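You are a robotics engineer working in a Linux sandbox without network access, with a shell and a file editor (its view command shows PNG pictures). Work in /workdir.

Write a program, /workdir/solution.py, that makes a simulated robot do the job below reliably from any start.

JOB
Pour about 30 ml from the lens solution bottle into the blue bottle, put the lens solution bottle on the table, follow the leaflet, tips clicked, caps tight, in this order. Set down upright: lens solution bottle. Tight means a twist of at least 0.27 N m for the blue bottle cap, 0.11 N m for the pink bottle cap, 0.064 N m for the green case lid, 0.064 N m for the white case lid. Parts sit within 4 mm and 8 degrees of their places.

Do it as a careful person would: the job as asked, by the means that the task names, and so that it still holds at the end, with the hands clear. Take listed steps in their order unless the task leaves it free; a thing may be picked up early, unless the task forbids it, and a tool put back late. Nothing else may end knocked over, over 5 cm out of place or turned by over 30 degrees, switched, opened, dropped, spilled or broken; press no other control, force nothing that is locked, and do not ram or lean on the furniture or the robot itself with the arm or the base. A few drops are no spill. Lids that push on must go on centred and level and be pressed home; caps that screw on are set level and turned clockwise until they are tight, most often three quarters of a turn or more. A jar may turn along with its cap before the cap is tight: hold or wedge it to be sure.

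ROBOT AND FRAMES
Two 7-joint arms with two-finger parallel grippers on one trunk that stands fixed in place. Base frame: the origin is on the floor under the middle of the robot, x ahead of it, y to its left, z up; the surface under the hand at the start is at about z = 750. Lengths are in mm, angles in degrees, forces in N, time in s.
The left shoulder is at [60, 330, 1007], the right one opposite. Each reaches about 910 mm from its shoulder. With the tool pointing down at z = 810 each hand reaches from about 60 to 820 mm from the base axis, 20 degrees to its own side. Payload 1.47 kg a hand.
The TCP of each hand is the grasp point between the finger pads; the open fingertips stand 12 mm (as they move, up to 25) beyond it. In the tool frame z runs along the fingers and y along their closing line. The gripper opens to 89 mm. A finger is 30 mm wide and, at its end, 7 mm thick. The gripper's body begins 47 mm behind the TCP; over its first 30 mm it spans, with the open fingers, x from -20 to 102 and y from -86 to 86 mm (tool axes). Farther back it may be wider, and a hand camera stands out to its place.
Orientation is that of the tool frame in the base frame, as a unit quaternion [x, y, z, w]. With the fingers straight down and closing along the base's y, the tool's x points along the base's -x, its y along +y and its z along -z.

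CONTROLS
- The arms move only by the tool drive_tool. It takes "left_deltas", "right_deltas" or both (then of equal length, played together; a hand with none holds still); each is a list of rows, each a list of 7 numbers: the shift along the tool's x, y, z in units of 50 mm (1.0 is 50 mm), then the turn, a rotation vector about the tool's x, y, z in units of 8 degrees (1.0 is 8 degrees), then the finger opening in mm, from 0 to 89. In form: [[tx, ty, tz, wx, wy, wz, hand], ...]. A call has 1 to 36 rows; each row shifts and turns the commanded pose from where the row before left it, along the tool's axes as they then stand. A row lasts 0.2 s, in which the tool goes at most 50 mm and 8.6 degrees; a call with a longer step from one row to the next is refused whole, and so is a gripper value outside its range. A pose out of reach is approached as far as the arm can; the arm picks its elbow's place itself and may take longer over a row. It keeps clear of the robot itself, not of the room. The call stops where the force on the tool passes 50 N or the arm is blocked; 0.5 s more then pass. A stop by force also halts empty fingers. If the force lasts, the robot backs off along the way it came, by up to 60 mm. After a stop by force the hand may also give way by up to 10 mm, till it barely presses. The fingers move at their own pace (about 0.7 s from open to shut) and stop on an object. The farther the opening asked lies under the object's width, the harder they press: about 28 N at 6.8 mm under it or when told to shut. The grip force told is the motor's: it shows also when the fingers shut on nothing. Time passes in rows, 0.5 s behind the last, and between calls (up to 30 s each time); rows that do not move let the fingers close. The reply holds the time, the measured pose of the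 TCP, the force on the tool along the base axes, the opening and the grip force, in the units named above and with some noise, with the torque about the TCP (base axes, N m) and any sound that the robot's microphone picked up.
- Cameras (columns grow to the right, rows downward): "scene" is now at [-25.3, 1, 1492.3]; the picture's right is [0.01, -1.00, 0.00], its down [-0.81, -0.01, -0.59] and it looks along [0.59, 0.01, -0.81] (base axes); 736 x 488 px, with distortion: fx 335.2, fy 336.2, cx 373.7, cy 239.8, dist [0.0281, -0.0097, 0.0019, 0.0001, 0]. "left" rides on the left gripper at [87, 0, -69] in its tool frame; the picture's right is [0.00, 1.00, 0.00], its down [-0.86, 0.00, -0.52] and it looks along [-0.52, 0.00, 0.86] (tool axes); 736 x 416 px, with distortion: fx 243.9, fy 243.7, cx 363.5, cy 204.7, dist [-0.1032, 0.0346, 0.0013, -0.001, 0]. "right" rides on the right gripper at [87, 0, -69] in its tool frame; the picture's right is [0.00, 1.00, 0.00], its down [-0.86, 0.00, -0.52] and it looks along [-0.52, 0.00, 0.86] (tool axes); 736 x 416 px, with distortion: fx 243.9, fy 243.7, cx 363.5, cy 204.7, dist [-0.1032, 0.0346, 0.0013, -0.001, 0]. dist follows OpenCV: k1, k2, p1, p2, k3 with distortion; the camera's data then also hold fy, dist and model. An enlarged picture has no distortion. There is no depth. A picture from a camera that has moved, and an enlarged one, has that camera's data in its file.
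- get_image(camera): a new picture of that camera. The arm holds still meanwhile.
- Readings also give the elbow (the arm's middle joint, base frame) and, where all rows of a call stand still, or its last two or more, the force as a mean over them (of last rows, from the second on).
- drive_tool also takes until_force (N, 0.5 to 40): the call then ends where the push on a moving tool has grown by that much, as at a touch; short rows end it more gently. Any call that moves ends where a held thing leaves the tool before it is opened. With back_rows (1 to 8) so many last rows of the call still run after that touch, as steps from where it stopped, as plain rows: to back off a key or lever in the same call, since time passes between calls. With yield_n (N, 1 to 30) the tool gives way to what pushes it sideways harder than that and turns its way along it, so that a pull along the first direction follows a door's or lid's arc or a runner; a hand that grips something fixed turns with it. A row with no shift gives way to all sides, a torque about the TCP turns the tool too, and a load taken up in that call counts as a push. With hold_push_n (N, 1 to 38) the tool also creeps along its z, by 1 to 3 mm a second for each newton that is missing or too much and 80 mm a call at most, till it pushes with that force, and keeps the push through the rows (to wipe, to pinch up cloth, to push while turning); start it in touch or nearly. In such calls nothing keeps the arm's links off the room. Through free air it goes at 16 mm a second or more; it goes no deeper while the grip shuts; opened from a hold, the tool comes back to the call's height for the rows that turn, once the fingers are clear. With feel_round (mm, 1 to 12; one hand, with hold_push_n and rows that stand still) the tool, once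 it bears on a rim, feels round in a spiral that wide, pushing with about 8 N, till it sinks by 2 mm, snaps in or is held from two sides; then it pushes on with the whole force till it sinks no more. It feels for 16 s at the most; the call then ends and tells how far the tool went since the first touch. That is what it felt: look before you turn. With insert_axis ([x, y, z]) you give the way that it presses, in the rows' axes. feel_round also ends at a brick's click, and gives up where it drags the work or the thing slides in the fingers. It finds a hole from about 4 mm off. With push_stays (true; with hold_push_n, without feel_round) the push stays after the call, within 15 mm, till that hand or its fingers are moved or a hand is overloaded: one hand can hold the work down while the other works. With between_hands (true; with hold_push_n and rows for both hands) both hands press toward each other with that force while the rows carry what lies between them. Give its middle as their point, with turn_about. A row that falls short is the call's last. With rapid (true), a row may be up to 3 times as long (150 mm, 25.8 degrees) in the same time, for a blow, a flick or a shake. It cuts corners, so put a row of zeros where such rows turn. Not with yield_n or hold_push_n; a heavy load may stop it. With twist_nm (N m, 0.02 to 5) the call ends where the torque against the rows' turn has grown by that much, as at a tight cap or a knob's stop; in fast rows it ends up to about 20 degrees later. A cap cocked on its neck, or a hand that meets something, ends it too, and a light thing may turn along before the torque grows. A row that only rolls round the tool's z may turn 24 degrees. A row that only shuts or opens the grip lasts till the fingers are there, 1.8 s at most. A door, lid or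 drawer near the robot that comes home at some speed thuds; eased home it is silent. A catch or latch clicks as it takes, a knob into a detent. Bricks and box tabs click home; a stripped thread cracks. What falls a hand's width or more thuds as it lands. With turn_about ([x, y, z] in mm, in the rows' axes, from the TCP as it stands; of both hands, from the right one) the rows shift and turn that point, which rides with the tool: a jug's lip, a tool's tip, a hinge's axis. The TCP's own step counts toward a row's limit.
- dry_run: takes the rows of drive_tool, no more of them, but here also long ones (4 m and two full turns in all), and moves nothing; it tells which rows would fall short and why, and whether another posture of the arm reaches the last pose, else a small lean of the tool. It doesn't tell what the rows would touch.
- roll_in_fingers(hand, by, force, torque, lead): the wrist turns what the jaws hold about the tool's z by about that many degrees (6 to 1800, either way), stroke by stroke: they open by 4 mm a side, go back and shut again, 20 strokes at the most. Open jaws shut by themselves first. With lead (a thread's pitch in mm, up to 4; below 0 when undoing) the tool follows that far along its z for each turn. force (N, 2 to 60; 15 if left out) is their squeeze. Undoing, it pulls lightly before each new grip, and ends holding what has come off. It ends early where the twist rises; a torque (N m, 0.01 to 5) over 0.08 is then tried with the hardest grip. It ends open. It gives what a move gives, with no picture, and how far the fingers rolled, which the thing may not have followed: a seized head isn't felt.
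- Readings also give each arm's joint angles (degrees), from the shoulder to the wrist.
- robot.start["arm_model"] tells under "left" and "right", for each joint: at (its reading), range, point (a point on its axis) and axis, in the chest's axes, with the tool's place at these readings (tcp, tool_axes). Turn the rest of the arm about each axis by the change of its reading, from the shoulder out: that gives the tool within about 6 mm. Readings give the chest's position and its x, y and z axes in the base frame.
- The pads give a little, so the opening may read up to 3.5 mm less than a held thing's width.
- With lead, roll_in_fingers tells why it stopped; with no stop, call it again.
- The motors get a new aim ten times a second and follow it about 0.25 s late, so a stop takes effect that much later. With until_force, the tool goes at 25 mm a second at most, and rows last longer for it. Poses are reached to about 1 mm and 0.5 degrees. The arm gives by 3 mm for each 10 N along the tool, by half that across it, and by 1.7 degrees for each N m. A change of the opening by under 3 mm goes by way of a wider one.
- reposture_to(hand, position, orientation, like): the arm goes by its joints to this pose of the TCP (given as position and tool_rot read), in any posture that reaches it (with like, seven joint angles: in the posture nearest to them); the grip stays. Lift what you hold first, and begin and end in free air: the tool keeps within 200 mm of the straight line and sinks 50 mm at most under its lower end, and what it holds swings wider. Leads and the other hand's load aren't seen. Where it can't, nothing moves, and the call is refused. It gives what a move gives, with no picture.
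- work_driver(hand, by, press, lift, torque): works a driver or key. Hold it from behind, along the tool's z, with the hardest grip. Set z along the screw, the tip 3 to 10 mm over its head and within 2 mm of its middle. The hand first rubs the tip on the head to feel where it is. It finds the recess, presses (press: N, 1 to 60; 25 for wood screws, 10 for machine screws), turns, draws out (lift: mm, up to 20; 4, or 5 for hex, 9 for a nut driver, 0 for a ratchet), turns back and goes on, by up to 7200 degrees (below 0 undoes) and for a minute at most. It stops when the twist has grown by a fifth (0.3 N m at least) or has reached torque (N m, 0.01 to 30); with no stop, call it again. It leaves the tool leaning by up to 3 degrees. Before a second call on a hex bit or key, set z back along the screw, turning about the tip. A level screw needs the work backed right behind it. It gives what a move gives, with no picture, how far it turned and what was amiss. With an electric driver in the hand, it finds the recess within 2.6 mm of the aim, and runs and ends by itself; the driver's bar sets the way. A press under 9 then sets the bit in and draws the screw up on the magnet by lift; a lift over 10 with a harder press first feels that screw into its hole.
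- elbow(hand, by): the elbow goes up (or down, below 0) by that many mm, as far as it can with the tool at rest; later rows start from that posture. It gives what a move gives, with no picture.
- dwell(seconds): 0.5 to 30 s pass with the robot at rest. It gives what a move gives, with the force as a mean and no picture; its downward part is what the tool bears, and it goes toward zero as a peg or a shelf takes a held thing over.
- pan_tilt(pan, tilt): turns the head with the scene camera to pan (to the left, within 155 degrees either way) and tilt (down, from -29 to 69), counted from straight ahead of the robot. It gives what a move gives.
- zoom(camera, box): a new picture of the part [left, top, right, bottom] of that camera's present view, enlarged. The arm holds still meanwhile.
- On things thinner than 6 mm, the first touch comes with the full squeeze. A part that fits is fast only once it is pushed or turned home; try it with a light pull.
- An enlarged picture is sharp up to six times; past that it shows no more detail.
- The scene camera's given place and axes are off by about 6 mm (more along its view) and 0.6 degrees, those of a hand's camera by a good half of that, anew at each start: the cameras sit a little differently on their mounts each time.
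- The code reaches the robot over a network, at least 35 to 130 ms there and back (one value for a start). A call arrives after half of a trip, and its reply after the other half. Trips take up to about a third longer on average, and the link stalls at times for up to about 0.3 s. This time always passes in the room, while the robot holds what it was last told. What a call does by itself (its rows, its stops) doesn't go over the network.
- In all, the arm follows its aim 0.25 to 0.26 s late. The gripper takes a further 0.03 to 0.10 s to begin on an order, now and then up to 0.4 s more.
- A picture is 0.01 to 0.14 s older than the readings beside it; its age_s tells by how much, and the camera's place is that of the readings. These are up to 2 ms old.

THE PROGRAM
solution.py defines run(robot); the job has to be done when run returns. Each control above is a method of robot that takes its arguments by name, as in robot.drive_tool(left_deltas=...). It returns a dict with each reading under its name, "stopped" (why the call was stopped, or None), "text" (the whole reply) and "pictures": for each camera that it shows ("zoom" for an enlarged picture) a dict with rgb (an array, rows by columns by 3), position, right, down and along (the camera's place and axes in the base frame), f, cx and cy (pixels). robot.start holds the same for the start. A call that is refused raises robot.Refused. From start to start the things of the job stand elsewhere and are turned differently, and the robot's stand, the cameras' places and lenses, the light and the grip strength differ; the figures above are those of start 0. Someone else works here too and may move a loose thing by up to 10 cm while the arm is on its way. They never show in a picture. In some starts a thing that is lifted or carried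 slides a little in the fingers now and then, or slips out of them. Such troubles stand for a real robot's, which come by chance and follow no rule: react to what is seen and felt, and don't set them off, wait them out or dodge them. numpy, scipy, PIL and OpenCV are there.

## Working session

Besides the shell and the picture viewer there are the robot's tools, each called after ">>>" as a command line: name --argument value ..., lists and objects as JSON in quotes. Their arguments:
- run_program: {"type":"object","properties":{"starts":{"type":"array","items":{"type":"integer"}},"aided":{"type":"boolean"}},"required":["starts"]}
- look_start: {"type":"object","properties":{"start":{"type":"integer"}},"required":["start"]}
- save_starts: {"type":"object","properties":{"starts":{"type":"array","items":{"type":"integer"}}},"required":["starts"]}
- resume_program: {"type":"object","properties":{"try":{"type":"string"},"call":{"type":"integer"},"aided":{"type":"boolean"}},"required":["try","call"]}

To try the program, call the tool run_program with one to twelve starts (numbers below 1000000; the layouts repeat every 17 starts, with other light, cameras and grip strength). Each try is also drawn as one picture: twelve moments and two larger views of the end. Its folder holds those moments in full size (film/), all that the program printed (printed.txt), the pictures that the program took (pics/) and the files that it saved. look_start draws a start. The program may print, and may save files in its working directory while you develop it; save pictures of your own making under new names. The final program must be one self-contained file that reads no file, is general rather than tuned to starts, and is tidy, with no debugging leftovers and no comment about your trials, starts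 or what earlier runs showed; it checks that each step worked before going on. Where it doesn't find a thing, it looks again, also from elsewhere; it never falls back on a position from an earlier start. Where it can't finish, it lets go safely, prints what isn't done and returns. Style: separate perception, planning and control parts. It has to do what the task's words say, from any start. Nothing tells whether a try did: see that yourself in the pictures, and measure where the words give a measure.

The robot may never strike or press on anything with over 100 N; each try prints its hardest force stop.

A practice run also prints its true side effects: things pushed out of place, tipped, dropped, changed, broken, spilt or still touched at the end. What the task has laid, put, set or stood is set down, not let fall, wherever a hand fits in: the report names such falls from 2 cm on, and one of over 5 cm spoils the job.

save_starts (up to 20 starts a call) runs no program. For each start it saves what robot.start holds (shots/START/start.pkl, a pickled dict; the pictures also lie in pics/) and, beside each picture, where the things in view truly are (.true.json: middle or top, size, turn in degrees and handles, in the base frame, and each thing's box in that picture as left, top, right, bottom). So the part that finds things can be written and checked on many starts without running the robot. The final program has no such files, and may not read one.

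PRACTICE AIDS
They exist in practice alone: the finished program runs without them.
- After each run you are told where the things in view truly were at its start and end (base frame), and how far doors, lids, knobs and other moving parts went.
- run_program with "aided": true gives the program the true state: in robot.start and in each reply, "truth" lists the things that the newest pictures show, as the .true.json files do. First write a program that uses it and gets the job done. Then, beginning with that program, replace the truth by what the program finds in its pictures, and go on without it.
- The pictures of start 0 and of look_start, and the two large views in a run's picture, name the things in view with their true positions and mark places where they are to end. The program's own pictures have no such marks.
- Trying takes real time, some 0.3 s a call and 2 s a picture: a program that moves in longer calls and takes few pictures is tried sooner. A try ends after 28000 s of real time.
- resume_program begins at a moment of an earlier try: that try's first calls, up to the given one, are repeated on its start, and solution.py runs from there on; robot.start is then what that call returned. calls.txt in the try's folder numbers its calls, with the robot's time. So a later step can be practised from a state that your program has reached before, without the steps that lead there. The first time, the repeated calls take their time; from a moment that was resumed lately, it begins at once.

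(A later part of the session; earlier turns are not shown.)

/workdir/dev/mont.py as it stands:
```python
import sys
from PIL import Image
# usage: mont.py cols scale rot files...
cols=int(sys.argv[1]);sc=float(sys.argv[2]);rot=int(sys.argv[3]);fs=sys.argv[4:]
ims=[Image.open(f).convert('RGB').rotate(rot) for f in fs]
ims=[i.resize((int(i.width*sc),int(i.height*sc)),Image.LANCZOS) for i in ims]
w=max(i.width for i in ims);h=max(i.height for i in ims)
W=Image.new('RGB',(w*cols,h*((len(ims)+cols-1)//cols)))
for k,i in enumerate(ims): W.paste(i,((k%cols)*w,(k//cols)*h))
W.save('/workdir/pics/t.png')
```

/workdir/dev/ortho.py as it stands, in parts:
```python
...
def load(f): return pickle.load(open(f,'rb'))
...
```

```bash
cd /workdir; python3 dev/mont.py 3 0.7 180 runs/014_start6/p0*.png runs/014_start6/end.png; cat runs/014_start6/printed.txt | cut -c1-250; sed -n '68,200p' runs/014_start6/solution.py; sed -n '68,200p' runs/012_start6/solution.py
```

```text
t77 t 39.7 p [476.1 142.1 843.8] dcmd [-1.73 -1.84  0.71] [-0.46  0.02 -0.1 ] F [0.9, -0.4, -2.7] M [-0.04, -0.02, 0.04] w 65.1 27.6 q7 -39.1 []
t66 t 51.1 p [477.9 141.9 850.4] dcmd [-0.98 -0.22  0.27] [-0.35 -0.03 -0.06] F [-0.9, 0.3, -2.8] M [-0.07, -0.02, -0.03] w 65.1 28.0 q7 -44.5 []
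def truth(rep,*names):
    T={t['name']:t for t in rep['truth']}
    for n in names:
        if n in T: print('   TRUTH',*[v for k,v in T[n].items() if k not in('box','size')])
        else: print('   TRUTH no',n)
    return T
def run(robot):
    robot.start=robot.dwell(seconds=.5)
    L=Arm(robot,'left');A=Arm(robot,'right');L.w=0
    S=np.array([385,372,750.]);B=np.array([511,87,834.])
    az=-80;pitch=20;gz=72;d=6
    Rg=Rz(az)@Ry(-(90-pitch))@DOWN@Rz(180)
    lipT=Rg.T@(S+[0,0,157]+Rz(az)@[10,0,0]-np.array([383.7,377.9,824.6]))
    az2=-60
    def pose(t,h,back=-18):
        R=Rz(az2)@Ry(t)@Ry(-(90-pitch))@DOWN@Rz(180)
        return B+[0,0,h]-Rz(az2)@[back,0,0]-R@lipT,R
    L.go(*pose(73,17),step=5,turn=1);L.go(*pose(76,12),step=2,turn=.5);L.go(*pose(77,12),step=2,turn=.3);L.show('t77')

    L.go(*pose(79.6,12),step=5,turn=.2)
    for i in range(4):
        robot.dwell(seconds=1);A.zoom(B+[0,0,-35],70,'p%02d'%i)
    L.go(*pose(66,35),step=20,turn=3);L.show('t66')
    A.zoom(B+[0,0,-45],70,'end')
def truth(rep,*names):
    T={t['name']:t for t in rep['truth']}
    for n in names:
        if n in T: print('   TRUTH',*[v for k,v in T[n].items() if k not in('box','size')])
        else: print('   TRUTH no',n)
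    return T
def run(robot):
    L=Arm(robot,'left');A=Arm(robot,'right')
    T=truth(robot.start,'lens solution bottle','blue bottle')
    S=np.array([*T['lens solution bottle']['centre'][:2],750.]);B=np.array([*T['blue bottle']['centre'][:2],834.])
    az=-80;pitch=20;gz=72;d=6
    Rg=Rz(az)@Ry(-(90-pitch))@DOWN@Rz(180)
    G=S+[0,0,gz]-Rg[:,2]*d
    def q(): print('   q',L.rep['left_joint angles'],L.rep['left_elbow'])
    L.go([430,400,1150],Rz(-100+180)@DOWN);q()
    cp,cR=L.cp,L.cR
    rows=L.rows(G-Rg[:,2]*90+[0,0,170],Rg,89,1000,200)+L.rows(G-Rg[:,2]*90,Rg,89,1000,200)+L.rows(G,Rg,89,1000,200)
    rep=robot.dry_run(left_deltas=rows);print({k:v for k,v in rep.items() if k!='truth'})
    L.cp,L.cR=cp,cR
    rep=robot.dry_run(left_deltas=L.rows([1000,0,800],DOWN,89,1000,200));print({k:v for k,v in rep.items() if k!='truth'})
    L.cp,L.cR=cp,cR
    L.go(G-Rg[:,2]*90+[0,0,170],Rg);L.show('pre');q()
    L.go(G-Rg[:,2]*90);L.show('pre');q()
    L.zoom(S+[0,0,80],90,'pre')
    L.go(G,step=15);L.show('at');q()
    L.grip(0);L.show('grip')
    if L.width<50: return
    save(robot.get_image(camera='left')['pictures']['left'],'held')
    lipT=L.R.T@(S+[0,0,157]+Rz(az)@[10,0,0]-L.p); upT=L.R.T@Z
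    L.by([0,0,60],step=15);rep=robot.dwell(seconds=10);L.take(rep);L.show('lifted')
    truth(robot.get_image(camera='left'),'lens solution bottle')
    az2=-60
    def pose(t,h,back=3):
        R=Rz(az2)@Ry(t)@Ry(-(90-pitch))@DOWN@Rz(180)
        return B+[0,0,h]-Rz(az2)@[back,0,0]-R@lipT,R
    L.go(*pose(0,150,60),step=20);L.show('t0');q()
    L.go(*pose(40,90,20),step=20,turn=3);L.show('t40');q()
    L.go(*pose(66,35),step=20,turn=3);L.show('t66');q()
    A.look(B+[0,0,-20],260,25,35);A.show('A');print(A.rep['right_joint angles'])
    A.zoom(B+[0,0,-10],80,'v66')
    for t in (70,73,75,76,77,78,79,80,81,82,83):
        L.go(*pose(t,max(8,8+(76-t)*3)),step=5,turn=1);L.show('t%d'%t)
        rep=A.zoom(B+[0,0,-25],55,'v%d'%t);truth(rep,'lens solution bottle','blue bottle')
        rep=robot.dwell(seconds=5);L.take(rep);L.show('dw')
        A.zoom(B+[0,0,-25],55,'w%d'%t)
    q();save(robot.get_image(camera='left')['pictures']['left'],'pouring')
    L.go(*pose(66,35),step=20,turn=3);L.show('t66')
    L.go(*pose(40,90,20),step=20,turn=3)
    L.go(*pose(0,150,60),step=20,turn=3)
    L.go(G+[0,0,60],Rg,step=20);rep=robot.dwell(seconds=10);L.take(rep);L.show('lifted')
    L.go(G+[0,0,8],step=15);L.by([0,0,-15],step=1,until_force=3);L.show('set')
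    L.grip(89);L.go(G-Rg[:,2]*90);A.zoom(B+[0,0,-35],45,'end')
```

View /workdir/pics/t.png

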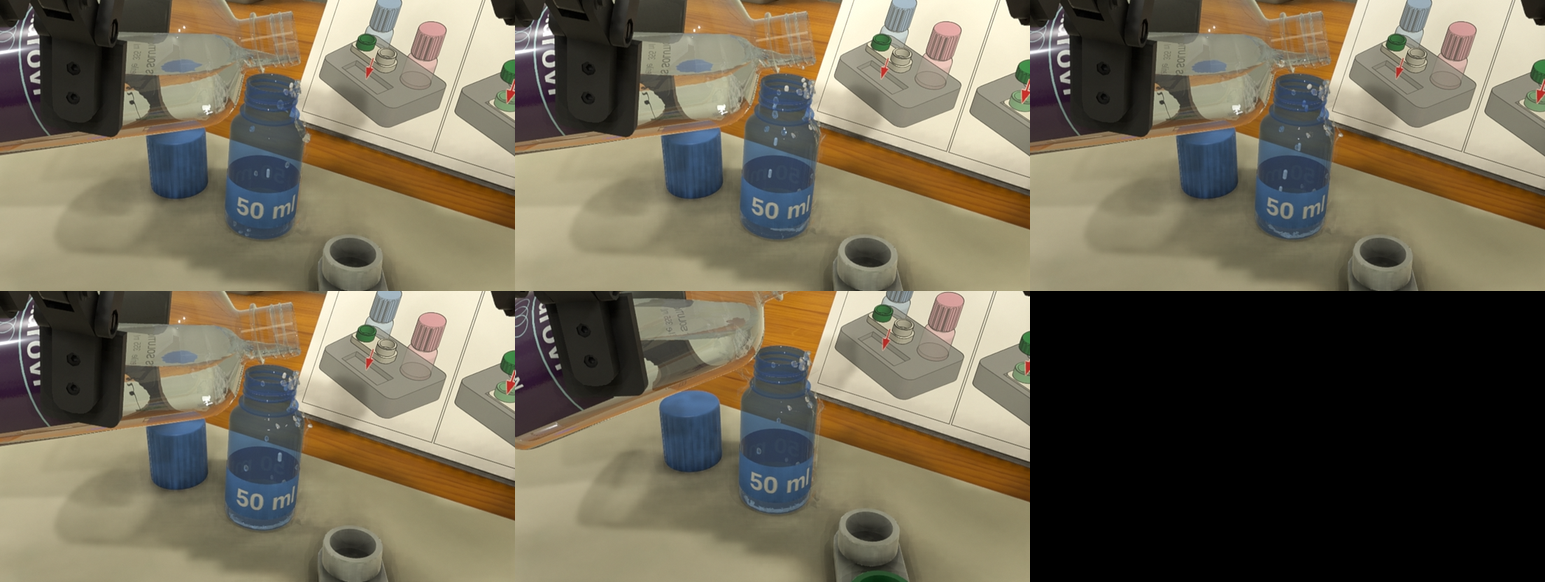

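```bash
cd /workdir; python3 dev/kin.py; python3 - <<'E'
import pickle,numpy as np
np.set_printoptions(precision=3,suppress=True,linewidth=200)
d=pickle.load(open('shots/0/start.pkl','rb'))
print(d.keys())
for h in('left','right'):
    for k,v in d['arm_model'][h].items(): print(h,k,v)
print({k:v for k,v in d['arm_model'].items() if k not in('left','right')})
for c in d['pictures']: print(c,{k:v for k,v in d['pictures'][c].items() if k!='rgb'})
for s in range(34):
    d=pickle.load(open(f'shots/{s}/start.pkl','rb'))
    print(s,d['chest position'],d['chest axes'][0],d['left_position'],d['left_tool_rot'],d['right_position'],d['right_tool_rot'],np.array(d['pictures']['scene']['position']).round())
E
```

```text
left
[ -40.89  329.96 1889.36]
[[-1.  0.  0.]
 [-0. -1.  0.]
 [ 0.  0.  1.]]
[[  60.    330.   1007.  ]
 [  60.    330.   1007.  ]
 [  60.    330.   1300.  ]
 [ 112.5   329.99 1300.02]
 [  35.09  330.01 1642.55]
 [  35.09  330.01 1642.55]
 [ -40.91  329.95 1739.56]]
[[ 0.  0. -1.]
 [-0.  1.  0.]
 [-0. -0. -1.]
 [-0.  1. -0.]
 [-0. -0. -1.]
 [-0.  1. -0.]
 [-0. -0. -1.]]
right
[ -40.95 -330.05 1889.34]
[[-1.  0.  0.]
 [-0. -1. -0.]
 [ 0. -0.  1.]]
[[  60.   -330.   1007.  ]
 [  60.   -330.   1007.  ]
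 [  60.04 -329.96 1300.03]
 [ 112.53 -330.06 1300.01]
 [  35.04 -329.99 1642.54]
 [  35.04 -329.99 1642.54]
 [ -40.96 -330.04 1739.54]]
[[ 0.  0.  1.]
 [-0.  1.  0.]
 [ 0. -0.  1.]
 [-0.  1.  0.]
 [ 0. -0.  1.]
 [-0.  1.  0.]
 [ 0. -0.  1.]]
[ 427.13 -186.25 1087.21] [427.2, -186.6, 1087.4]
[426.92 129.14 952.22] [427.0, 129.8, 952.2]
0 [-0.4  -0.16  0.32] [0.03 0.51 0.33] [48.6, -23.5, -13.2, 109.1, -5.2, 93.8, -143.9] [65.1, -21.3, -24.4, 96.4, -8.8, 102.9, -139.8]
1 [-0.21 -0.27 -0.4 ] [ 0.02 -0.37  0.03] [49.4, -13.8, -11.7, 94.4, -2.8, 99.2, -142.4] [65.7, -21.1, -24.8, 97.7, -8.9, 101.5, -139.3]
2 [-0.22  0.24 -0.38] [ 0.08  0.38 -0.03] [68.9, -35.9, -25.6, 105.3, -15.4, 107.3, -136.9] [55.7, -18.4, -17.1, 104.2, -5.3, 93.4, -140.9]
3 [-0.41 -0.2  -0.23] [-0.19 -0.31 -0.13] [54.6, -33.8, -18.9, 116.6, -10.5, 95.7, -142.3] [57.3, -15.7, -18.5, 93.2, -5.0, 101.7, -141.5]
4 [0.04 0.2  0.03] [-0.13  0.78  0.48] [32.3, -7.0, 4.7, 83.8, 0.6, 103.2, -142.9] [64.6, -38.5, -24.9, 118.7, -15.3, 96.8, -137.3]
5 [-0.09  0.28  0.08] [ 0.13 -0.27 -0.19] [53.8, -32.8, -18.5, 118.1, -10.0, 93.3, -142.4] [61.6, -29.3, -22.9, 113.3, -11.0, 94.0, -139.3]
6 [ 0.21  0.5  -0.02] [-0.1   0.61 -0.14] [45.4, -28.4, -22.8, 117.8, -10.6, 88.7, -154.6] [39.3, -12.1, -1.1, 104.4, -0.2, 87.7, -141.8]
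7 [ 0.26  0.14 -0.12] [0.24 0.06 0.58] [50.1, -16.6, -12.5, 101.7, -3.6, 94.5, -142.2] [84.1, -41.0, -44.6, 115.0, -27.6, 95.9, -135.7]
8 [ 0.04  0.58 -0.24] [ 0.03  0.13 -0.44] [51.1, -32.1, -26.8, 116.8, -13.9, 92.4, -152.6] [49.0, -12.9, -11.3, 92.7, -2.5, 100.0, -142.4]
9 [0.34 0.32 0.23] [ 0.18  0.12 -0.09] [66.1, -38.2, -25.4, 115.7, -15.6, 99.3, -136.9] [52.5, -16.8, -14.2, 103.6, -4.1, 92.7, -141.3]
10 [-0.34 -0.27  0.13] [-0.19  0.22  0.04] [55.2, -36.2, -19.7, 120.2, -11.6, 94.3, -141.8] [29.3, 0.6, 3.9, 90.0, 0.0, 89.4, -146.8]
11 [-0.08  0.33  0.13] [-0.03  0.12 -0.78] [81.2, -39.4, -30.3, 102.8, -20.1, 111.3, -130.7] [34.5, -7.0, 3.8, 87.8, 0.5, 99.3, -141.6]
12 [-0.28 -0.27 -0.31] [-0.16  0.03  0.51] [59.2, -26.5, -21.1, 114.1, -9.2, 90.9, -140.0] [66.1, -24.5, -25.1, 103.2, -10.2, 99.0, -138.6]
13 [-0.19 -0.68  0.15] [ 0.35 -0.1  -0.36] [85.0, -38.4, -44.7, 111.2, -26.1, 97.3, -136.5] [57.3, -25.3, -19.7, 115.1, -8.3, 88.9, -140.4]
14 [0.24 0.29 0.01] [0.11 0.19 0.11] [46.4, -21.5, -10.8, 114.8, -4.0, 86.4, -143.4] [70.2, -29.5, -27.1, 101.3, -13.4, 105.0, -137.3]
15 [-0.12 -0.27 -0.33] [ 0.37 -0.03  0.35] [65.7, -18.4, -24.8, 93.0, -7.9, 103.7, -139.9] [69.9, -27.3, -27.6, 105.8, -12.4, 98.5, -136.8]
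16 [0.29 0.33 0.19] [-0.61  0.62 -0.28] [66.7, -41.5, -25.3, 116.6, -16.8, 101.5, -136.2] [43.4, -13.4, -5.3, 104.3, -1.2, 89.1, -141.8]
dict_keys(['stopped', 'text', 'time', 'left_position', 'left_tool_rot', 'left_wrist_force', 'left_moment', 'left_width', 'left_grip_force', 'left_joint angles', 'left_elbow', 'right_position', 'right_tool_rot', 'right_wrist_force', 'right_moment', 'right_width', 'right_grip_force', 'right_joint angles', 'right_elbow', 'chest position', 'chest axes', 'head pan, tilt', 'pictures', 'arm_model'])
left at [48.58, -23.5, -13.22, 109.13, -5.24, 93.79, -143.94]
left range [[-175.0, 175.0], [-116.0, 118.0], [-175.0, 175.0], [-3.0, 181.0], [-175.0, 175.0], [-95.0, 178.0], [-175.0, 175.0]]
left point [[60.0, 330.0, 0.0], [60.0, 330.0, 0.0], [-17.3, 417.6, 268.7], [22.7, 390.4, 289.1], [299.0, 197.9, 388.7], [299.0, 197.9, 388.7], [360.4, 153.1, 291.7]]
left axis [[0.0, 0.0, -1.0], [0.7498, 0.6616, 0.0], [0.2638, -0.299, -0.9171], [0.5912, 0.8013, -0.0912], [-0.8065, 0.5875, -0.0661], [0.5888, 0.8083, 0.0], [0.0, 0.0, 1.0]]
left slides [False, False, False, False, False, False, False]
left tcp [360.4, 153.1, 141.9]
left tool_axes [[-1.0, 0.0002, 0.0], [0.0002, 1.0, 0.0], [0.0, 0.0, -1.0]]
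right at [65.07, -21.26, -24.39, 96.43, -8.84, 102.93, -139.81]
right range [[-175.0, 175.0], [-116.0, 118.0], [-175.0, 175.0], [-3.0, 181.0], [-175.0, 175.0], [-95.0, 178.0], [-175.0, 175.0]]
right point [[60.0, -330.0, 0.0], [60.0, -330.0, 0.0], [15.2, -426.3, 273.1], [53.7, -395.1, 290.4], [303.3, -199.8, 441.7], [303.3, -199.8, 441.7], [361.4, -150.8, 344.7]]
right axis [[0.0, 0.0, 1.0], [-0.9069, 0.4215, 0.0], [-0.1528, -0.3288, 0.932], [-0.6638, 0.7328, 0.1497], [0.7447, 0.6288, 0.2237], [-0.6451, 0.7641, -0.0001], [0.0, 0.0, -1.0]]
right slides [False, False, False, False, False, False, False]
right tcp [361.4, -150.8, 194.9]
right tool_axes [[-1.0, 0.0002, 0.0], [0.0002, 1.0, 0.0], [0.0, 0.0, -1.0]]
{}
scene {'position': array([ -25.3,    1. , 1492.3]), 'right': array([ 0.013, -1.   ,  0.   ]), 'down': array([-0.807, -0.011, -0.59 ]), 'along': array([ 0.59 ,  0.008, -0.807]), 'f': 335.2, 'cx': 373.7, 'cy': 239.8, 'fy': 336.2, 'dist': array([ 0.028, -0.01 ,  0.002,  0.   ,  0.   ]), 'model': 'radial', 'age_s': 0.053}
right {'position': array([ 275.9, -150.8, 1270.7]), 'right': array([ 0.   ,  1.   , -0.001]), 'down': array([0.856, 0.001, 0.517]), 'along': array([ 0.517, -0.001, -0.856]), 'f': 243.9, 'cx': 363.5, 'cy': 204.7, 'fy': 243.7, 'dist': array([-0.103,  0.035,  0.001, -0.001,  0.   ]), 'model': 'radial', 'age_s': 0.042}
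left {'position': array([ 272.7,  153.4, 1217.9]), 'right': array([ 0.   ,  1.   , -0.001]), 'down': array([0.856, 0.   , 0.517]), 'along': array([ 0.517, -0.001, -0.856]), 'f': 243.9, 'cx': 363.5, 'cy': 204.7, 'fy': 243.7, 'dist': array([-0.103,  0.035,  0.001, -0.001,  0.   ]), 'model': 'radial', 'age_s': 0.049}
0 [0.1, -0.1, 1007.0] [1.0, -0.0002, 0.0] [360.6, 152.9, 1148.8] [0.0, 1.0, 0.0, 0.0] [361.3, -151.1, 1202.0] [0.0, 1.0, 0.0, 0.0] [ -25.    1. 1492.]
1 [0.1, -0.2, 1007.0] [1.0, -0.0002, 0.0] [375.8, 110.4, 1187.9] [0.0, 1.0, 0.0, 0.0] [363.7, -145.5, 1193.8] [0.0, 1.0, 0.0, 0.0] [ 140.  758. 1565.]
2 [0.2, 0.0, 1007.1] [1.0, -0.0002, 0.0] [325.7, 217.7, 1198.4] [0.0, 1.0, 0.0, 0.0] [372.6, -120.8, 1151.6] [0.0, 1.0, 0.0, 0.0] [ -41. 1198. 1710.]
3 [0.1, 0.1, 1007.0] [1.0, 0.0, 0.0] [336.3, 200.5, 1141.0] [0.0, 1.0, 0.001, 0.001] [371.4, -124.3, 1200.8] [0.0, 1.0, 0.0, 0.0] [-108. -866. 1171.]
4 [-0.1, 0.0, 1007.3] [1.0, -0.0002, 0.0] [383.3, 80.5, 1210.8] [0.0, 1.0, 0.0, 0.0] [330.8, -209.7, 1133.9] [0.0, 1.0, 0.0, 0.0] [  -5.  802. 1315.]
5 [0.1, -0.1, 1007.2] [1.0, -0.0002, 0.0] [340.8, 192.9, 1129.1] [0.0, 1.0, 0.001, 0.0] [352.3, -171.3, 1139.1] [0.0, 1.0, 0.0, 0.0] [ 229. -864. 1527.]
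6 [0.0, 0.1, 1007.0] [1.0, -0.0002, 0.0] [392.1, 245.6, 1109.4] [0.0, 1.0, 0.0, 0.0] [384.0, -77.1, 1121.5] [0.0, 1.0, 0.0, 0.0] [ -93.  956. 1146.]
7 [0.2, -0.1, 1007.0] [1.0, 0.0, 0.0] [374.3, 115.3, 1159.8] [0.0, 1.0, 0.0, 0.0] [397.9, -236.3, 1109.5] [0.0, 1.0, 0.0, 0.0] [-114. -193. 2266.]
8 [-0.1, -0.0, 1007.1] [1.0, -0.0002, 0.0] [382.7, 260.5, 1122.8] [0.0, 1.0, 0.0, 0.0] [376.7, -107.3, 1193.1] [0.0, 1.0, 0.0, 0.0] [ -25.    4. 1492.]
9 [0.0, 0.0, 1007.1] [1.0, 0.0, 0.0] [330.0, 211.2, 1148.9] [0.0, 1.0, 0.0, 0.0] [375.2, -111.7, 1148.9] [0.0, 1.0, 0.0, 0.0] [  -19. -1163.  1646.]
10 [-0.0, -0.0, 1007.1] [1.0, -0.0002, 0.0] [332.2, 207.4, 1126.9] [0.0, 1.0, 0.001, 0.001] [457.6, -70.2, 1126.5] [0.0, 1.0, 0.0, 0.0] [ -21. 1181. 1752.]
11 [-0.1, 0.0, 1007.0] [1.0, -0.0002, 0.0] [323.6, 220.6, 1207.4] [0.0, 1.0, 0.0, 0.0] [385.7, -68.4, 1189.2] [0.0, 1.0, 0.0, 0.0] [ 148.  758. 1721.]
12 [-0.1, 0.1, 1007.1] [1.0, -0.0002, 0.0] [359.3, 155.8, 1125.9] [0.0, 1.0, 0.0, 0.0] [359.8, -154.6, 1175.5] [0.0, 1.0, 0.0, 0.0] [ 257.  878. 1525.]
13 [0.1, 0.2, 1007.0] [1.0, -0.0002, 0.0] [401.8, 229.9, 1125.8] [0.0, 1.0, 0.0, 0.0] [362.1, -148.6, 1116.7] [0.0, 1.0, 0.0, 0.0] [  144. -1131.  1626.]
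14 [0.2, -0.0, 1007.1] [1.0, -0.0002, 0.0] [368.5, 132.1, 1107.0] [0.0, 1.0, 0.0, 0.0] [344.3, -186.4, 1199.8] [0.0, 1.0, 0.0, 0.0] [ -41. -853. 1498.]
15 [-0.0, 0.0, 1007.0] [1.0, -0.0002, 0.0] [366.2, 138.8, 1209.1] [0.0, 1.0, 0.0, 0.0] [356.6, -161.9, 1167.6] [0.0, 1.0, 0.0, 0.0] [ 154. -596. 1801.]
16 [-0.1, 0.0, 1006.9] [1.0, -0.0002, 0.0] [319.8, 225.9, 1152.2] [0.0, 1.0, 0.0, 0.0] [381.9, -87.2, 1129.3] [0.0, 1.0, 0.0, 0.0] [ 233.  796. 1721.]
17 [0.1, -0.0, 1006.9] [1.0, -0.0002, 0.0] [369.9, 128.9, 1118.3] [0.0, 1.0, 0.0, 0.0] [370.0, -128.1, 1157.5] [0.0, 1.0, 0.0, 0.0] [ 130.  907. 1268.]
18 [0.1, -0.1, 1007.0] [1.0, -0.0002, 0.0] [366.4, 137.8, 1138.8] [0.0, 1.0, 0.0, 0.0] [351.3, -172.9, 1197.4] [0.0, 1.0, 0.0, 0.0] [  18.  886. 1148.]
19 [-0.1, -0.0, 1007.2] [1.0, -0.0002, 0.0] [330.9, 209.7, 1157.1] [0.0, 1.0, 0.0, 0.0] [372.7, -120.1, 1107.2] [0.0, 1.0, 0.0, 0.0] [  91.  844. 1608.]
20 [0.2, 0.0, 1006.9] [1.0, -0.0002, 0.0] [395.6, 240.2, 1106.9] [0.0, 1.0, 0.0, 0.0] [365.6, -140.1, 1178.5] [0.0, 1.0, 0.0, 0.0] [ 102.  139. 1970.]
21 [-0.1, 0.0, 1007.0] [1.0, 0.0, 0.0] [377.6, 103.7, 1125.0] [0.0, 1.0, 0.0, 0.0] [322.7, -222.1, 1184.1] [0.0, 1.0, 0.0, 0.0] [ -26.   -4. 1491.]
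22 [0.1, -0.2, 1007.1] [1.0, -0.0002, 0.0] [355.1, 165.7, 1105.9] [0.0, 1.0, 0.0, 0.0] [375.3, -111.9, 1122.6] [0.0, 1.0, 0.0, 0.0] [ 141. -875. 1446.]
23 [0.0, 0.2, 1007.1] [1.0, -0.0002, 0.0] [334.0, 204.2, 1155.0] [0.0, 1.0, 0.0, 0.0] [385.5, -69.5, 1200.4] [0.0, 1.0, 0.0, 0.0] [ -48.  931. 1379.]
24 [-0.0, -0.0, 1007.1] [1.0, 0.0, 0.0] [375.1, 113.1, 1133.6] [0.0, 1.0, 0.0, 0.0] [305.9, -245.0, 1193.1] [0.0, 1.0, 0.0, 0.0] [-168. -871. 1278.]
25 [0.1, -0.0, 1006.9] [1.0, -0.0002, 0.0] [308.9, 240.8, 1204.3] [0.0, 1.0, 0.0, 0.0] [457.8, -67.7, 1193.1] [0.0, 1.0, 0.0, 0.0] [ -25.    5. 1491.]
26 [0.0, -0.1, 1007.0] [1.0, -0.0002, 0.0] [355.3, 164.9, 1155.0] [0.0, 1.0, 0.0, 0.0] [364.5, -142.7, 1166.0] [0.0, 1.0, 0.0, 0.0] [ 218. -880. 1552.]
27 [-0.2, 0.1, 1007.0] [1.0, -0.0002, 0.0] [334.0, 204.3, 1165.2] [0.0, 1.0, 0.001, 0.001] [385.9, -66.9, 1178.1] [0.0, 1.0, 0.0, 0.0] [ -98.  969. 1315.]
28 [-0.0, -0.1, 1006.9] [1.0, 0.0, 0.0] [371.3, 275.9, 1118.9] [0.0, 1.0, 0.0, 0.0] [381.4, -89.8, 1148.8] [0.0, 1.0, 0.0, 0.0] [ 200. -627. 1576.]
29 [0.0, -0.0, 1006.9] [1.0, -0.0002, 0.0] [357.7, 159.4, 1166.6] [0.0, 1.0, 0.0, 0.0] [366.6, -136.9, 1161.6] [0.0, 1.0, 0.0, 0.0] [   18. -1019.  1728.]
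30 [-0.1, -0.1, 1007.0] [1.0, -0.0002, 0.0] [328.0, 213.8, 1199.7] [0.0, 1.0, 0.0, 0.0] [375.4, -111.4, 1173.6] [0.0, 1.0, 0.0, 0.0] [ 173. -668. 1702.]
31 [-0.0, 0.1, 1007.0] [1.0, -0.0002, 0.0] [370.2, 127.5, 1136.1] [0.0, 1.0, 0.0, 0.0] [334.4, -203.6, 1151.8] [0.0, 1.0, 0.0, 0.0] [ 135.   -8. 1991.]
32 [-0.2, 0.2, 1007.3] [1.0, -0.0002, 0.0] [358.5, 157.5, 1159.0] [0.0, 1.0, 0.0, 0.0] [357.1, -160.6, 1212.6] [0.0, 1.0, 0.0, 0.0] [ 166.  111. 1981.]
33 [-0.0, -0.0, 1007.1] [1.0, -0.0002, 0.0] [428.1, 271.6, 1135.6] [-0.001, 1.0, 0.0, 0.0] [383.8, -77.1, 1126.5] [0.0, 1.0, 0.0, 0.0] [ 178.  316. 1952.]
```

```bash
cd /workdir; sed -n '68,200p' runs/011_start6/solution.py; cut -c1-260 runs/011_start6/printed.txt | tail -50; ls runs/00[3467]_start6 runs/01[01]_start6 | tr '\n' ' '
```

```text
def truth(rep,*names):
    T={t['name']:t for t in rep['truth']}
    for n in names:
        if n in T: print('   TRUTH',*[v for k,v in T[n].items() if k not in('box','size')])
        else: print('   TRUTH no',n)
    return T
def run(robot):
    L=Arm(robot,'left');A=Arm(robot,'right')
    T=truth(robot.start,'lens solution bottle','blue bottle')
    S=np.array([*T['lens solution bottle']['centre'][:2],750.]);B=np.array([*T['blue bottle']['centre'][:2],834.])
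    az=-80;pitch=20;gz=72;d=6
    Rg=Rz(az)@Ry(-(90-pitch))@DOWN
    G=S+[0,0,gz]-Rg[:,2]*d
    def q(): print('   q',L.rep['left_joint angles'],L.rep['left_elbow'])
    L.go(G-Rg[:,2]*90+[0,0,170],Rg);L.show('pre');q()
    L.go(G-Rg[:,2]*90);L.show('pre');q()
    L.zoom(S+[0,0,80],90,'pre')
    L.go(G,step=15);L.show('at');q()
    L.grip(0);L.show('grip')
    save(robot.get_image(camera='left')['pictures']['left'],'held')
    lipT=L.R.T@(S+[0,0,157]+Rz(az)@[10,0,0]-L.p); upT=L.R.T@Z
    L.by([0,0,60],step=15);rep=robot.dwell(seconds=10);L.take(rep);L.show('lifted')
    truth(robot.get_image(camera='left'),'lens solution bottle')
    az2=-60
    def pose(t,h,back=3):
        R=Rz(az2)@Ry(t)@Ry(-(90-pitch))@DOWN
        return B+[0,0,h]-Rz(az2)@[back,0,0]-R@lipT,R
    L.go(*pose(0,150,60),step=20);L.show('t0');q()
    L.go(*pose(40,90,20),step=20,turn=3);L.show('t40');q()
    L.go(*pose(66,35),step=20,turn=3);L.show('t66');q()
    A.look(B+[0,0,-20],260,25,35);A.show('A');print(A.rep['right_joint angles'])
    A.zoom(B+[0,0,-10],80,'v66')
    for t in (70,73,75,76,77,78,79,80,81,82,83):
        L.go(*pose(t,max(8,8+(76-t)*3)),step=5,turn=1);L.show('t%d'%t)
        rep=A.zoom(B+[0,0,-25],55,'v%d'%t);truth(rep,'lens solution bottle','blue bottle')
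        rep=robot.dwell(seconds=5);L.take(rep);L.show('dw')
        A.zoom(B+[0,0,-25],55,'w%d'%t)
    q();save(robot.get_image(camera='left')['pictures']['left'],'pouring')
    L.go(*pose(66,35),step=20,turn=3);L.show('t66')
    L.go(*pose(40,90,20),step=20,turn=3)
    L.go(*pose(0,150,60),step=20,turn=3)
    L.go(G+[0,0,60],Rg,step=20);rep=robot.dwell(seconds=10);L.take(rep);L.show('lifted')
    L.go(G+[0,0,8],step=15);L.by([0,0,-15],step=1,until_force=3);L.show('set')
    L.grip(89);L.go(G-Rg[:,2]*90);A.zoom(B+[0,0,-35],45,'end')
t70 t 28.4 p [521.8  -4.4 977.5] dcmd [-0.49 -0.98 -1.41] [-0.06 -0.1   0.16] F [-0.6, 0.6, 0.1] M [0.05, 0.0, 0.05] w 0.2 22.6 q7 -170.2 []
   TRUTH lens solution bottle [385.0, 372.0, 828.0] -132.0 0 [750.0, 907.0]
   TRUTH blue bottle [511.0, 87.0, 796.0] 46.0 0 [758.0, 834.0]
dw t 34.0 p [521.4  -4.8 977.7] dcmd [-0.89 -1.38 -1.21] [-0.11 -0.2  -0.  ] F [0.08, 0.07, -0.11] M [-0.03, -0.02, -0.01] w 0.2 22.9 q7 -170.2 []
t73 t 35.4 p [525.3 -10.3 964.3] dcmd [-0.05 -1.59 -0.89] [-0.3  -0.05  0.1 ] F [-0.5, -0.2, -0.3] M [0.02, 0.03, 0.02] w 0.2 22.7 q7 -170.9 []
   TRUTH lens solution bottle [385.0, 372.0, 828.0] -132.0 0 [750.0, 907.0]
   TRUTH blue bottle [511.0, 87.0, 796.0] 46.0 0 [758.0, 834.0]
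dw t 41.1 p [525.3 -10.1 964.4] dcmd [-0.05 -1.39 -0.79] [-0.36 -0.15  0.1 ] F [0.05, 0.03, 0.1] M [0.03, -0.06, -0.01] w 0.2 22.3 q7 -170.9 []
t75 t 42.3 p [526.7 -14.2 956. ] dcmd [-0.61 -2.09  0.13] [-0.14 -0.29  0.19] F [0.5, -0.6, -0.7] M [0.01, -0.01, -0.01] w 0.2 22.5 q7 -171.3 []
   TRUTH lens solution bottle [385.0, 372.0, 828.0] -132.0 0 [750.0, 907.0]
   TRUTH blue bottle [511.0, 87.0, 796.0] 46.0 0 [758.0, 834.0]
dw t 47.9 p [526.3 -14.5 956.1] dcmd [-1.01 -2.39  0.23] [-0.14 -0.29  0.09] F [0.0, 0.11, -0.08] M [0.01, -0.05, -0.01] w 0.2 22.8 q7 -171.3 []
t76 t 49.0 p [527.5 -16.7 950.9] dcmd [-0.77 -2.93 -0.27] [-0.36 -0.36  0.03] F [0.4, 1.0, 0.2] M [-0.02, -0.01, -0.03] w 0.2 22.5 q7 -171.5 []
   TRUTH lens solution bottle [385.0, 372.0, 828.0] -132.0 0 [750.0, 907.0]
   TRUTH blue bottle [511.0, 87.0, 796.0] 46.0 0 [758.0, 834.0]
dw t 54.6 p [527.3 -16.7 951.1] dcmd [-0.97 -2.93 -0.07] [-0.36 -0.36  0.03] F [0.05, 0.06, -0.05] M [0.0, 0.0, -0.01] w 0.2 22.2 q7 -171.5 []
t77 t 55.4 p [529.7 -17.5 949.8] dcmd [ 0.49 -2.09  0.38] [-0.3   0.05  0.15] F [-0.4, 0.3, -0.3] M [-0.01, 0.06, -0.04] w 0.2 22.6 q7 -172.2 []
   TRUTH lens solution bottle [385.0, 372.0, 828.0] -132.0 0 [750.0, 907.0]
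   TRUTH blue bottle [511.0, 87.0, 796.0] 46.0 0 [758.0, 834.0]
dw t 61.1 p [529.6 -17.6 949.7] dcmd [ 0.39 -2.19  0.28] [-0.2  -0.01  0.15] F [-0.06, 0.05, 0.03] M [0.02, -0.03, -0.02] w 0.2 22.9 q7 -172.2 []
t78 t 61.9 p [530.4 -18.5 947.3] dcmd [ 0.26 -1.48 -0.35] [-0.12 -0.26  0.23] F [0.8, 0.6, -0.2] M [0.01, 0.03, -0.01] w 0.2 21.9 q7 -172.5 []
   TRUTH lens solution bottle [385.0, 372.0, 828.0] -132.0 0 [750.0, 907.0]
   TRUTH blue bottle [511.0, 87.0, 796.0] 46.0 0 [758.0, 834.0]
dw t 67.6 p [530.2 -18.7 947.5] dcmd [ 0.06 -1.68 -0.15] [-0.03 -0.31  0.12] F [0.0, -0.07, -0.01] M [-0.01, 0.0, -0.02] w 0.2 22.8 q7 -172.5 []
t79 t 68.6 p [531.5 -19.7 945.8] dcmd [ 0.44 -1.1  -0.04] [-0.35 -0.33  0.07] F [-0.7, 0.0, -0.3] M [0.02, 0.0, -0.01] w 0.2 23.0 q7 -173.0 []
   TRUTH lens solution bottle [385.0, 372.0, 828.0] -132.0 0 [750.0, 907.0]
   TRUTH blue bottle [511.0, 87.0, 796.0] 46.0 0 [758.0, 834.0]
dw t 74.2 p [531.5 -19.5 945.8] dcmd [ 0.44 -0.9  -0.04] [-0.34 -0.33  0.17] F [0.02, -0.04, 0.04] M [0.01, -0.03, -0.01] w 0.2 22.7 q7 -173.0 []
t80 t 75.0 p [531.4 -21.  944.8] dcmd [-0.56 -0.84  0.8 ] [-0.79 -0.55  0.08] F [-0.1, -0.5, 0.0] M [0.04, -0.01, -0.03] w 0.2 22.4 q7 -171.9 []
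   TRUTH lens solution bottle [385.0, 372.0, 828.0] -132.0 0 [750.0, 907.0]
   TRUTH blue bottle [511.0, 87.0, 796.0] 46.0 0 [758.0, 834.0]
dw t 80.7 p [531.3 -20.9 944.6] dcmd [-0.66 -0.74  0.6 ] [-0.79 -0.55  0.08] F [-0.02, 0.02, -0.03] M [-0.02, 0.02, -0.01] w 0.2 23.0 q7 -171.9 []
t81 t 81.7 p [532.9 -19.7 944.4] dcmd [0.06 1.99 2.27] [-1.65 -1.05  0.07] F [-0.2, 0.2, 1.3] M [0.01, -0.01, -0.02] w 0.2 23.0 q7 -171.6 []
   TRUTH lens solution bottle [385.0, 372.0, 828.0] -132.0 0 [750.0, 907.0]
   TRUTH blue bottle [511.0, 87.0, 796.0] 46.0 0 [758.0, 834.0]
dw t 87.4 p [533.  -19.6 944.3] dcmd [0.16 2.09 2.17] [-1.65 -1.05  0.07] F [0.06, -0.02, -0.13] M [0.03, 0.01, -0.02] w 0.2 22.7 q7 -171.6 []
resync [0.7  6.29 2.87]
t82 t 88.4 p [534.4 -16.9 943.1] dcmd [0. 0. 0.] [0. 0. 0.] F [0.5, 0.1, 0.2] M [0.02, 0.01, 0.02] w 0.2 22.7 q7 -171.2 []
   TRUTH lens solution bottle [385.0, 372.0, 828.0] -132.0 0 [750.0, 907.0]
   TRUTH blue bottle [511.0, 87.0, 796.0] 46.0 0 [758.0, 834.0]
dw t 94.0 p [534.2 -17.1 943.3] dcmd [-0.2 -0.2  0.2] [-0.01  0.   -0.1 ] F [-0.01, -0.07, -0.03] M [0.0, 0.04, 0.0] w 0.2 22.7 q7 -171.3 []
resync [2.65 9.66 5.  ]
t83 t 95.7 p [537.2 -15.  943.3] dcmd [0. 0. 0.] [0. 0. 0.] F [0.2, 0.4, -0.6] M [0.03, -0.01, -0.02] w 0.2 22.5 q7 -172.0 []
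   TRUTH lens solution bottle [385.0, 372.0, 828.0] -132.0 0 [750.0, 907.0]
   TRUTH blue bottle [511.0, 87.0, 796.0] 46.0 0 [758.0, 834.0]
dw t 101.3 p [537.1 -15.1 943.3] dcmd [-0.1 -0.1  0. ] [0. 0. 0.] F [0.07, -0.01, 0.06] M [0.0, -0.03, 0.0] w 0.2 22.5 q7 -172.0 []
   q [175.3, -64.1, -93.3, 70.3, -63.2, 105.1, -172.0] [326.4, 300.6, 1130.3]
t66 t 103.0 p [517.5   1.6 994. ] dcmd [-0.54 -2.34  0.32] [-0.04  0.05 -0.16] F [0.6, 0.4, 0.8] M [0.0, 0.0, 0.01] w 0.2 22.5 q7 -168.6 []
lifted t 119.8 p [ 414.8  179.4 1101.9] dcmd [0.1 0.1 0.1] [0. 0. 0.] F [-0.02, 0.06, -0.06] M [0.0, 0.02, 0.0] w 0.2 22.9 q7 -175.7 []
set t 124.2 p [ 414.8  177.5 1086.5] dcmd [ 0.7 -2.6  1.7] [0.16 0.34 0.3 ] F [0.1, -0.4, -0.4] M [0.0, -0.01, 0.0] w 0.2 22.3 q7 -175.6 []
runs/003_start6: caddy.pkl caddy.png caddy2.pkl caddy2.png calls.txt film.png printed.txt solution.py top.pkl top.png  runs/004_start6: blue_bottle_side.pkl blue_bottle_side.png blue_bottle_top.pkl blue_bottle_top.png calls.txt film.png pink_bottle_cap_side.pkl pink_bottle_cap_side.png pink_bottle_cap_top.pkl pink_bottle_cap_top.png pink_bottle_side.pkl pink_bottle_side.png pink_bottle_top.pkl pink_bottle_top.png pink_dropper_tip_side.pkl pink_dropper_tip_side.png pink_dropper_tip_top.pkl pink_dropper_tip_top.png printed.txt solution.py twin_case_side.pkl twin_case_side.png twin_case_top.pkl twin_case_top.png white_case_lid_side.pkl white_case_lid_side.png white_case_lid_top.pkl white_case_lid_top.png  runs/006_start6: bb.pkl bb.png calls.txt film.png front10.pkl front10.png front31.pkl front31.png front40.pkl front40.png front60.pkl front60.png front89.pkl front89.png lsb.pkl lsb.png printed.txt side.pkl side.png side36.pkl side36.png solution.py  runs/007_start6: bb.pkl bb.png calls.txt film.png front10.pkl front10.png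 front31.pkl front31.png front40.pkl front40.png front60.pkl front60.png front89.pkl front89.png lsb.pkl lsb.png printed.txt side.pkl side.png side36.pkl side36.png solution.py  runs/010_start6: a0.pkl a0.png a1.pkl a1.png a10.pkl a10.png a11.pkl a11.png a12.pkl a12.png a13.pkl a13.png a14.pkl a14.png a2.pkl a2.png a3.pkl a3.png a4.pkl a4.png a5.pkl a5.png a6.pkl a6.png a7.pkl a7.png a8.pkl a8.png a9.pkl a9.png calls.txt film.png printed.txt solution.py  runs/011_start6: calls.txt end.pkl end.png film.png held.pkl held.png pouring.pkl pouring.png pre.pkl pre.png printed.txt solution.py v66.pkl v66.png v70.pkl v70.png v73.pkl v73.png v75.pkl v75.png v76.pkl v76.png v77.pkl v77.png v78.pkl v78.png v79.pkl v79.png v80.pkl v80.png v81.pkl v81.png v82.pkl v82.png v83.pkl v83.png w70.pkl w70.png w73.pkl w73.png w75.pkl w75.png w76.pkl w76.png w77.pkl w77.png w78.pkl w78.png w79.pkl w79.png w80.pkl w80.png w81.pkl w81.png w82.pkl w82.png w83.pkl w83.png 
```

```bash
cd /workdir; sed -n '74,200p' runs/010_start6/solution.py; cut -c1-200 runs/010_start6/printed.txt | grep -v caddy | tail -30; python3 dev/mont.py 3 0.7 0 runs/003_start6/caddy.png runs/003_start6/caddy2.png runs/004_start6/twin_case_side.png runs/004_start6/twin_case_top.png runs/004_start6/white_case_lid_side.png runs/004_start6/white_case_lid_top.png runs/004_start6/pink_bottle_cap_side.png runs/004_start6/pink_dropper_tip_side.png runs/004_start6/pink_bottle_side.png
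```

```text
def run(robot):
    rep=robot.dwell(seconds=.5)
    robot.start=rep
    L=Arm(robot,'left');A=Arm(robot,'right')
    T=truth(robot.get_image(camera='scene'),'pink bottle','pink bottle cap','travel caddy')
    c=np.array(T['pink bottle']['centre'])
    def W(z): return np.array([*c[:2],z])
    def tr(n): return truth(A.zoom(W(830),45,n),'pink bottle cap','pink bottle')
    A.go(W(838+tipz(32)),w=45);A.grip(0);A.show('grip')
    A.go(A.cp,A.cR@Rz(-60));A.show('back');tr('a0')
    A.still(4,hold_push_n=25);A.show('push')
    for k in range(14):
        if A.rep['right_joint angles'][6]>140:
            A.grip(45);A.sync();A.go(W(838+tipz(32)),A.cR@Rz(-170));A.grip(0);A.show('regrip');A.still(4,hold_push_n=25)
        A.drive([[0,0,0,0,0,1,0.]]*5,hold_push_n=25,twist_nm=0.5);A.show('turn');tr('a%d'%(k+1))
turn t 124.3 p [ 319.8 -110.3  850.3] dcmd [ 3.1  4.  -1.2] [  0.16  -0.57 -79.7 ] F [-4.1, 2.5, 23.9] M [-0.07, 0.16, -0.01] w 32.4 27.4 q7 80.0 []
   TRUTH pink bottle cap [323.0, -114.0, 843.0] -15.0 1 [825.0, 861.0]
   TRUTH pink bottle [322.0, -113.0, 800.0] 0.0 1 [761.0, 838.0]
turn t 125.9 p [ 321.5 -109.9  849.8] dcmd [ 4.8  4.4 -1.7] [   0.64   -0.7  -119.87] F [-0.3, 2.5, 23.4] M [-0.15, 0.06, 0.02] w 32.4 27.7 q7 117.7 []
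   TRUTH pink bottle cap [322.0, -115.0, 843.0] -55.0 1 [825.0, 860.0]
   TRUTH pink bottle [322.0, -114.0, 800.0] 0.0 1 [761.0, 838.0]
turn t 127.5 p [ 323.  -110.8  849.4] dcmd [ 6.3  3.5 -2.1] [   0.33   -0.89 -160.  ] F [3.6, -0.3, 24.7] M [-0.19, -0.03, 0.04] w 32.4 28.2 q7 155.5 []
   TRUTH pink bottle cap [320.0, -115.0, 842.0] -95.0 1 [825.0, 860.0]
   TRUTH pink bottle [321.0, -114.0, 800.0] -1.0 1 [761.0, 838.0]
resync [ 6.2  3.5 -2.5]
resync [ -5.5   -3.2  -12.45]
regrip t 135.7 p [ 314.6 -117.2  850.2] dcmd [0.1 0.  0. ] [-0.   -0.   -0.11] F [0.05, 0.02, 0.02] M [0.01, 0.01, -0.03] w 31.9 27.9 q7 -5.5 []
turn t 138.6 p [ 316.3 -112.8  849.3] dcmd [ 1.8  4.4 -0.9] [  0.23  -0.43 -39.85] F [-8.0, -0.1, 24.7] M [-0.05, 0.14, -0.01] w 31.9 27.9 q7 32.7 []
   TRUTH pink bottle cap [324.0, -113.0, 842.0] -134.0 2 [824.0, 860.0]
   TRUTH pink bottle [323.0, -113.0, 800.0] 0.0 2 [761.0, 838.0]
turn t 140.3 p [ 317.7 -110.3  848.8] dcmd [ 3.2  6.9 -1.4] [  0.37  -0.22 -79.76] F [-7.5, 5.3, 25.0] M [0.12, 0.17, 0.08] w 31.9 28.0 q7 70.7 []
   TRUTH pink bottle cap [324.0, -115.0, 842.0] -174.0 2 [824.0, 860.0]
   TRUTH pink bottle [323.0, -114.0, 800.0] -1.0 2 [761.0, 838.0]
turn t 141.9 p [ 320.1 -109.6  849. ] dcmd [ 5.6  7.6 -1.2] [   0.89   -0.4  -119.49] F [-1.3, 6.4, 24.2] M [0.03, 0.04, 0.1] w 31.9 27.9 q7 108.5 []
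   TRUTH pink bottle cap [321.0, -117.0, 842.0] 147.0 2 [824.0, 860.0]
   TRUTH pink bottle [322.0, -115.0, 800.0] -26.0 2 [761.0, 839.0]
turn t 143.5 p [ 322.6 -110.2  849.2] dcmd [ 8.1  7.  -1. ] [   1.31   -0.17 -159.52] F [3.5, 4.2, 24.9] M [-0.02, -0.06, 0.08] w 31.9 27.8 q7 145.9 []
   TRUTH pink bottle cap [319.0, -117.0, 842.0] 107.0 3 [823.0, 860.0]
   TRUTH pink bottle [320.0, -115.0, 800.0] -66.0 3 [761.0, 839.0]
resync [ 8.3  7.1 -1.4]
resync [ -7.5   -6.9  -13.55]
regrip t 151.6 p [ 312.6 -120.9  849.1] dcmd [0.1 0.  0. ] [0. 0. 0.] F [0.05, -0.12, 0.14] M [0.03, 0.0, 0.03] w 32.2 28.3 q7 -14.8 []
turn t 154.5 p [ 311.8 -115.9  848.4] dcmd [-0.7  5.  -0.7] [  0.52  -0.04 -39.33] F [-11.0, 2.0, 24.0] M [0.21, 0.31, 0.06] w 32.2 27.9 q7 22.6 []
   TRUTH pink bottle cap [320.0, -114.0, 842.0] 93.0 1 [824.0, 859.0]
   TRUTH pink bottle [320.0, -114.0, 800.0] -80.0 1 [761.0, 838.0]
```

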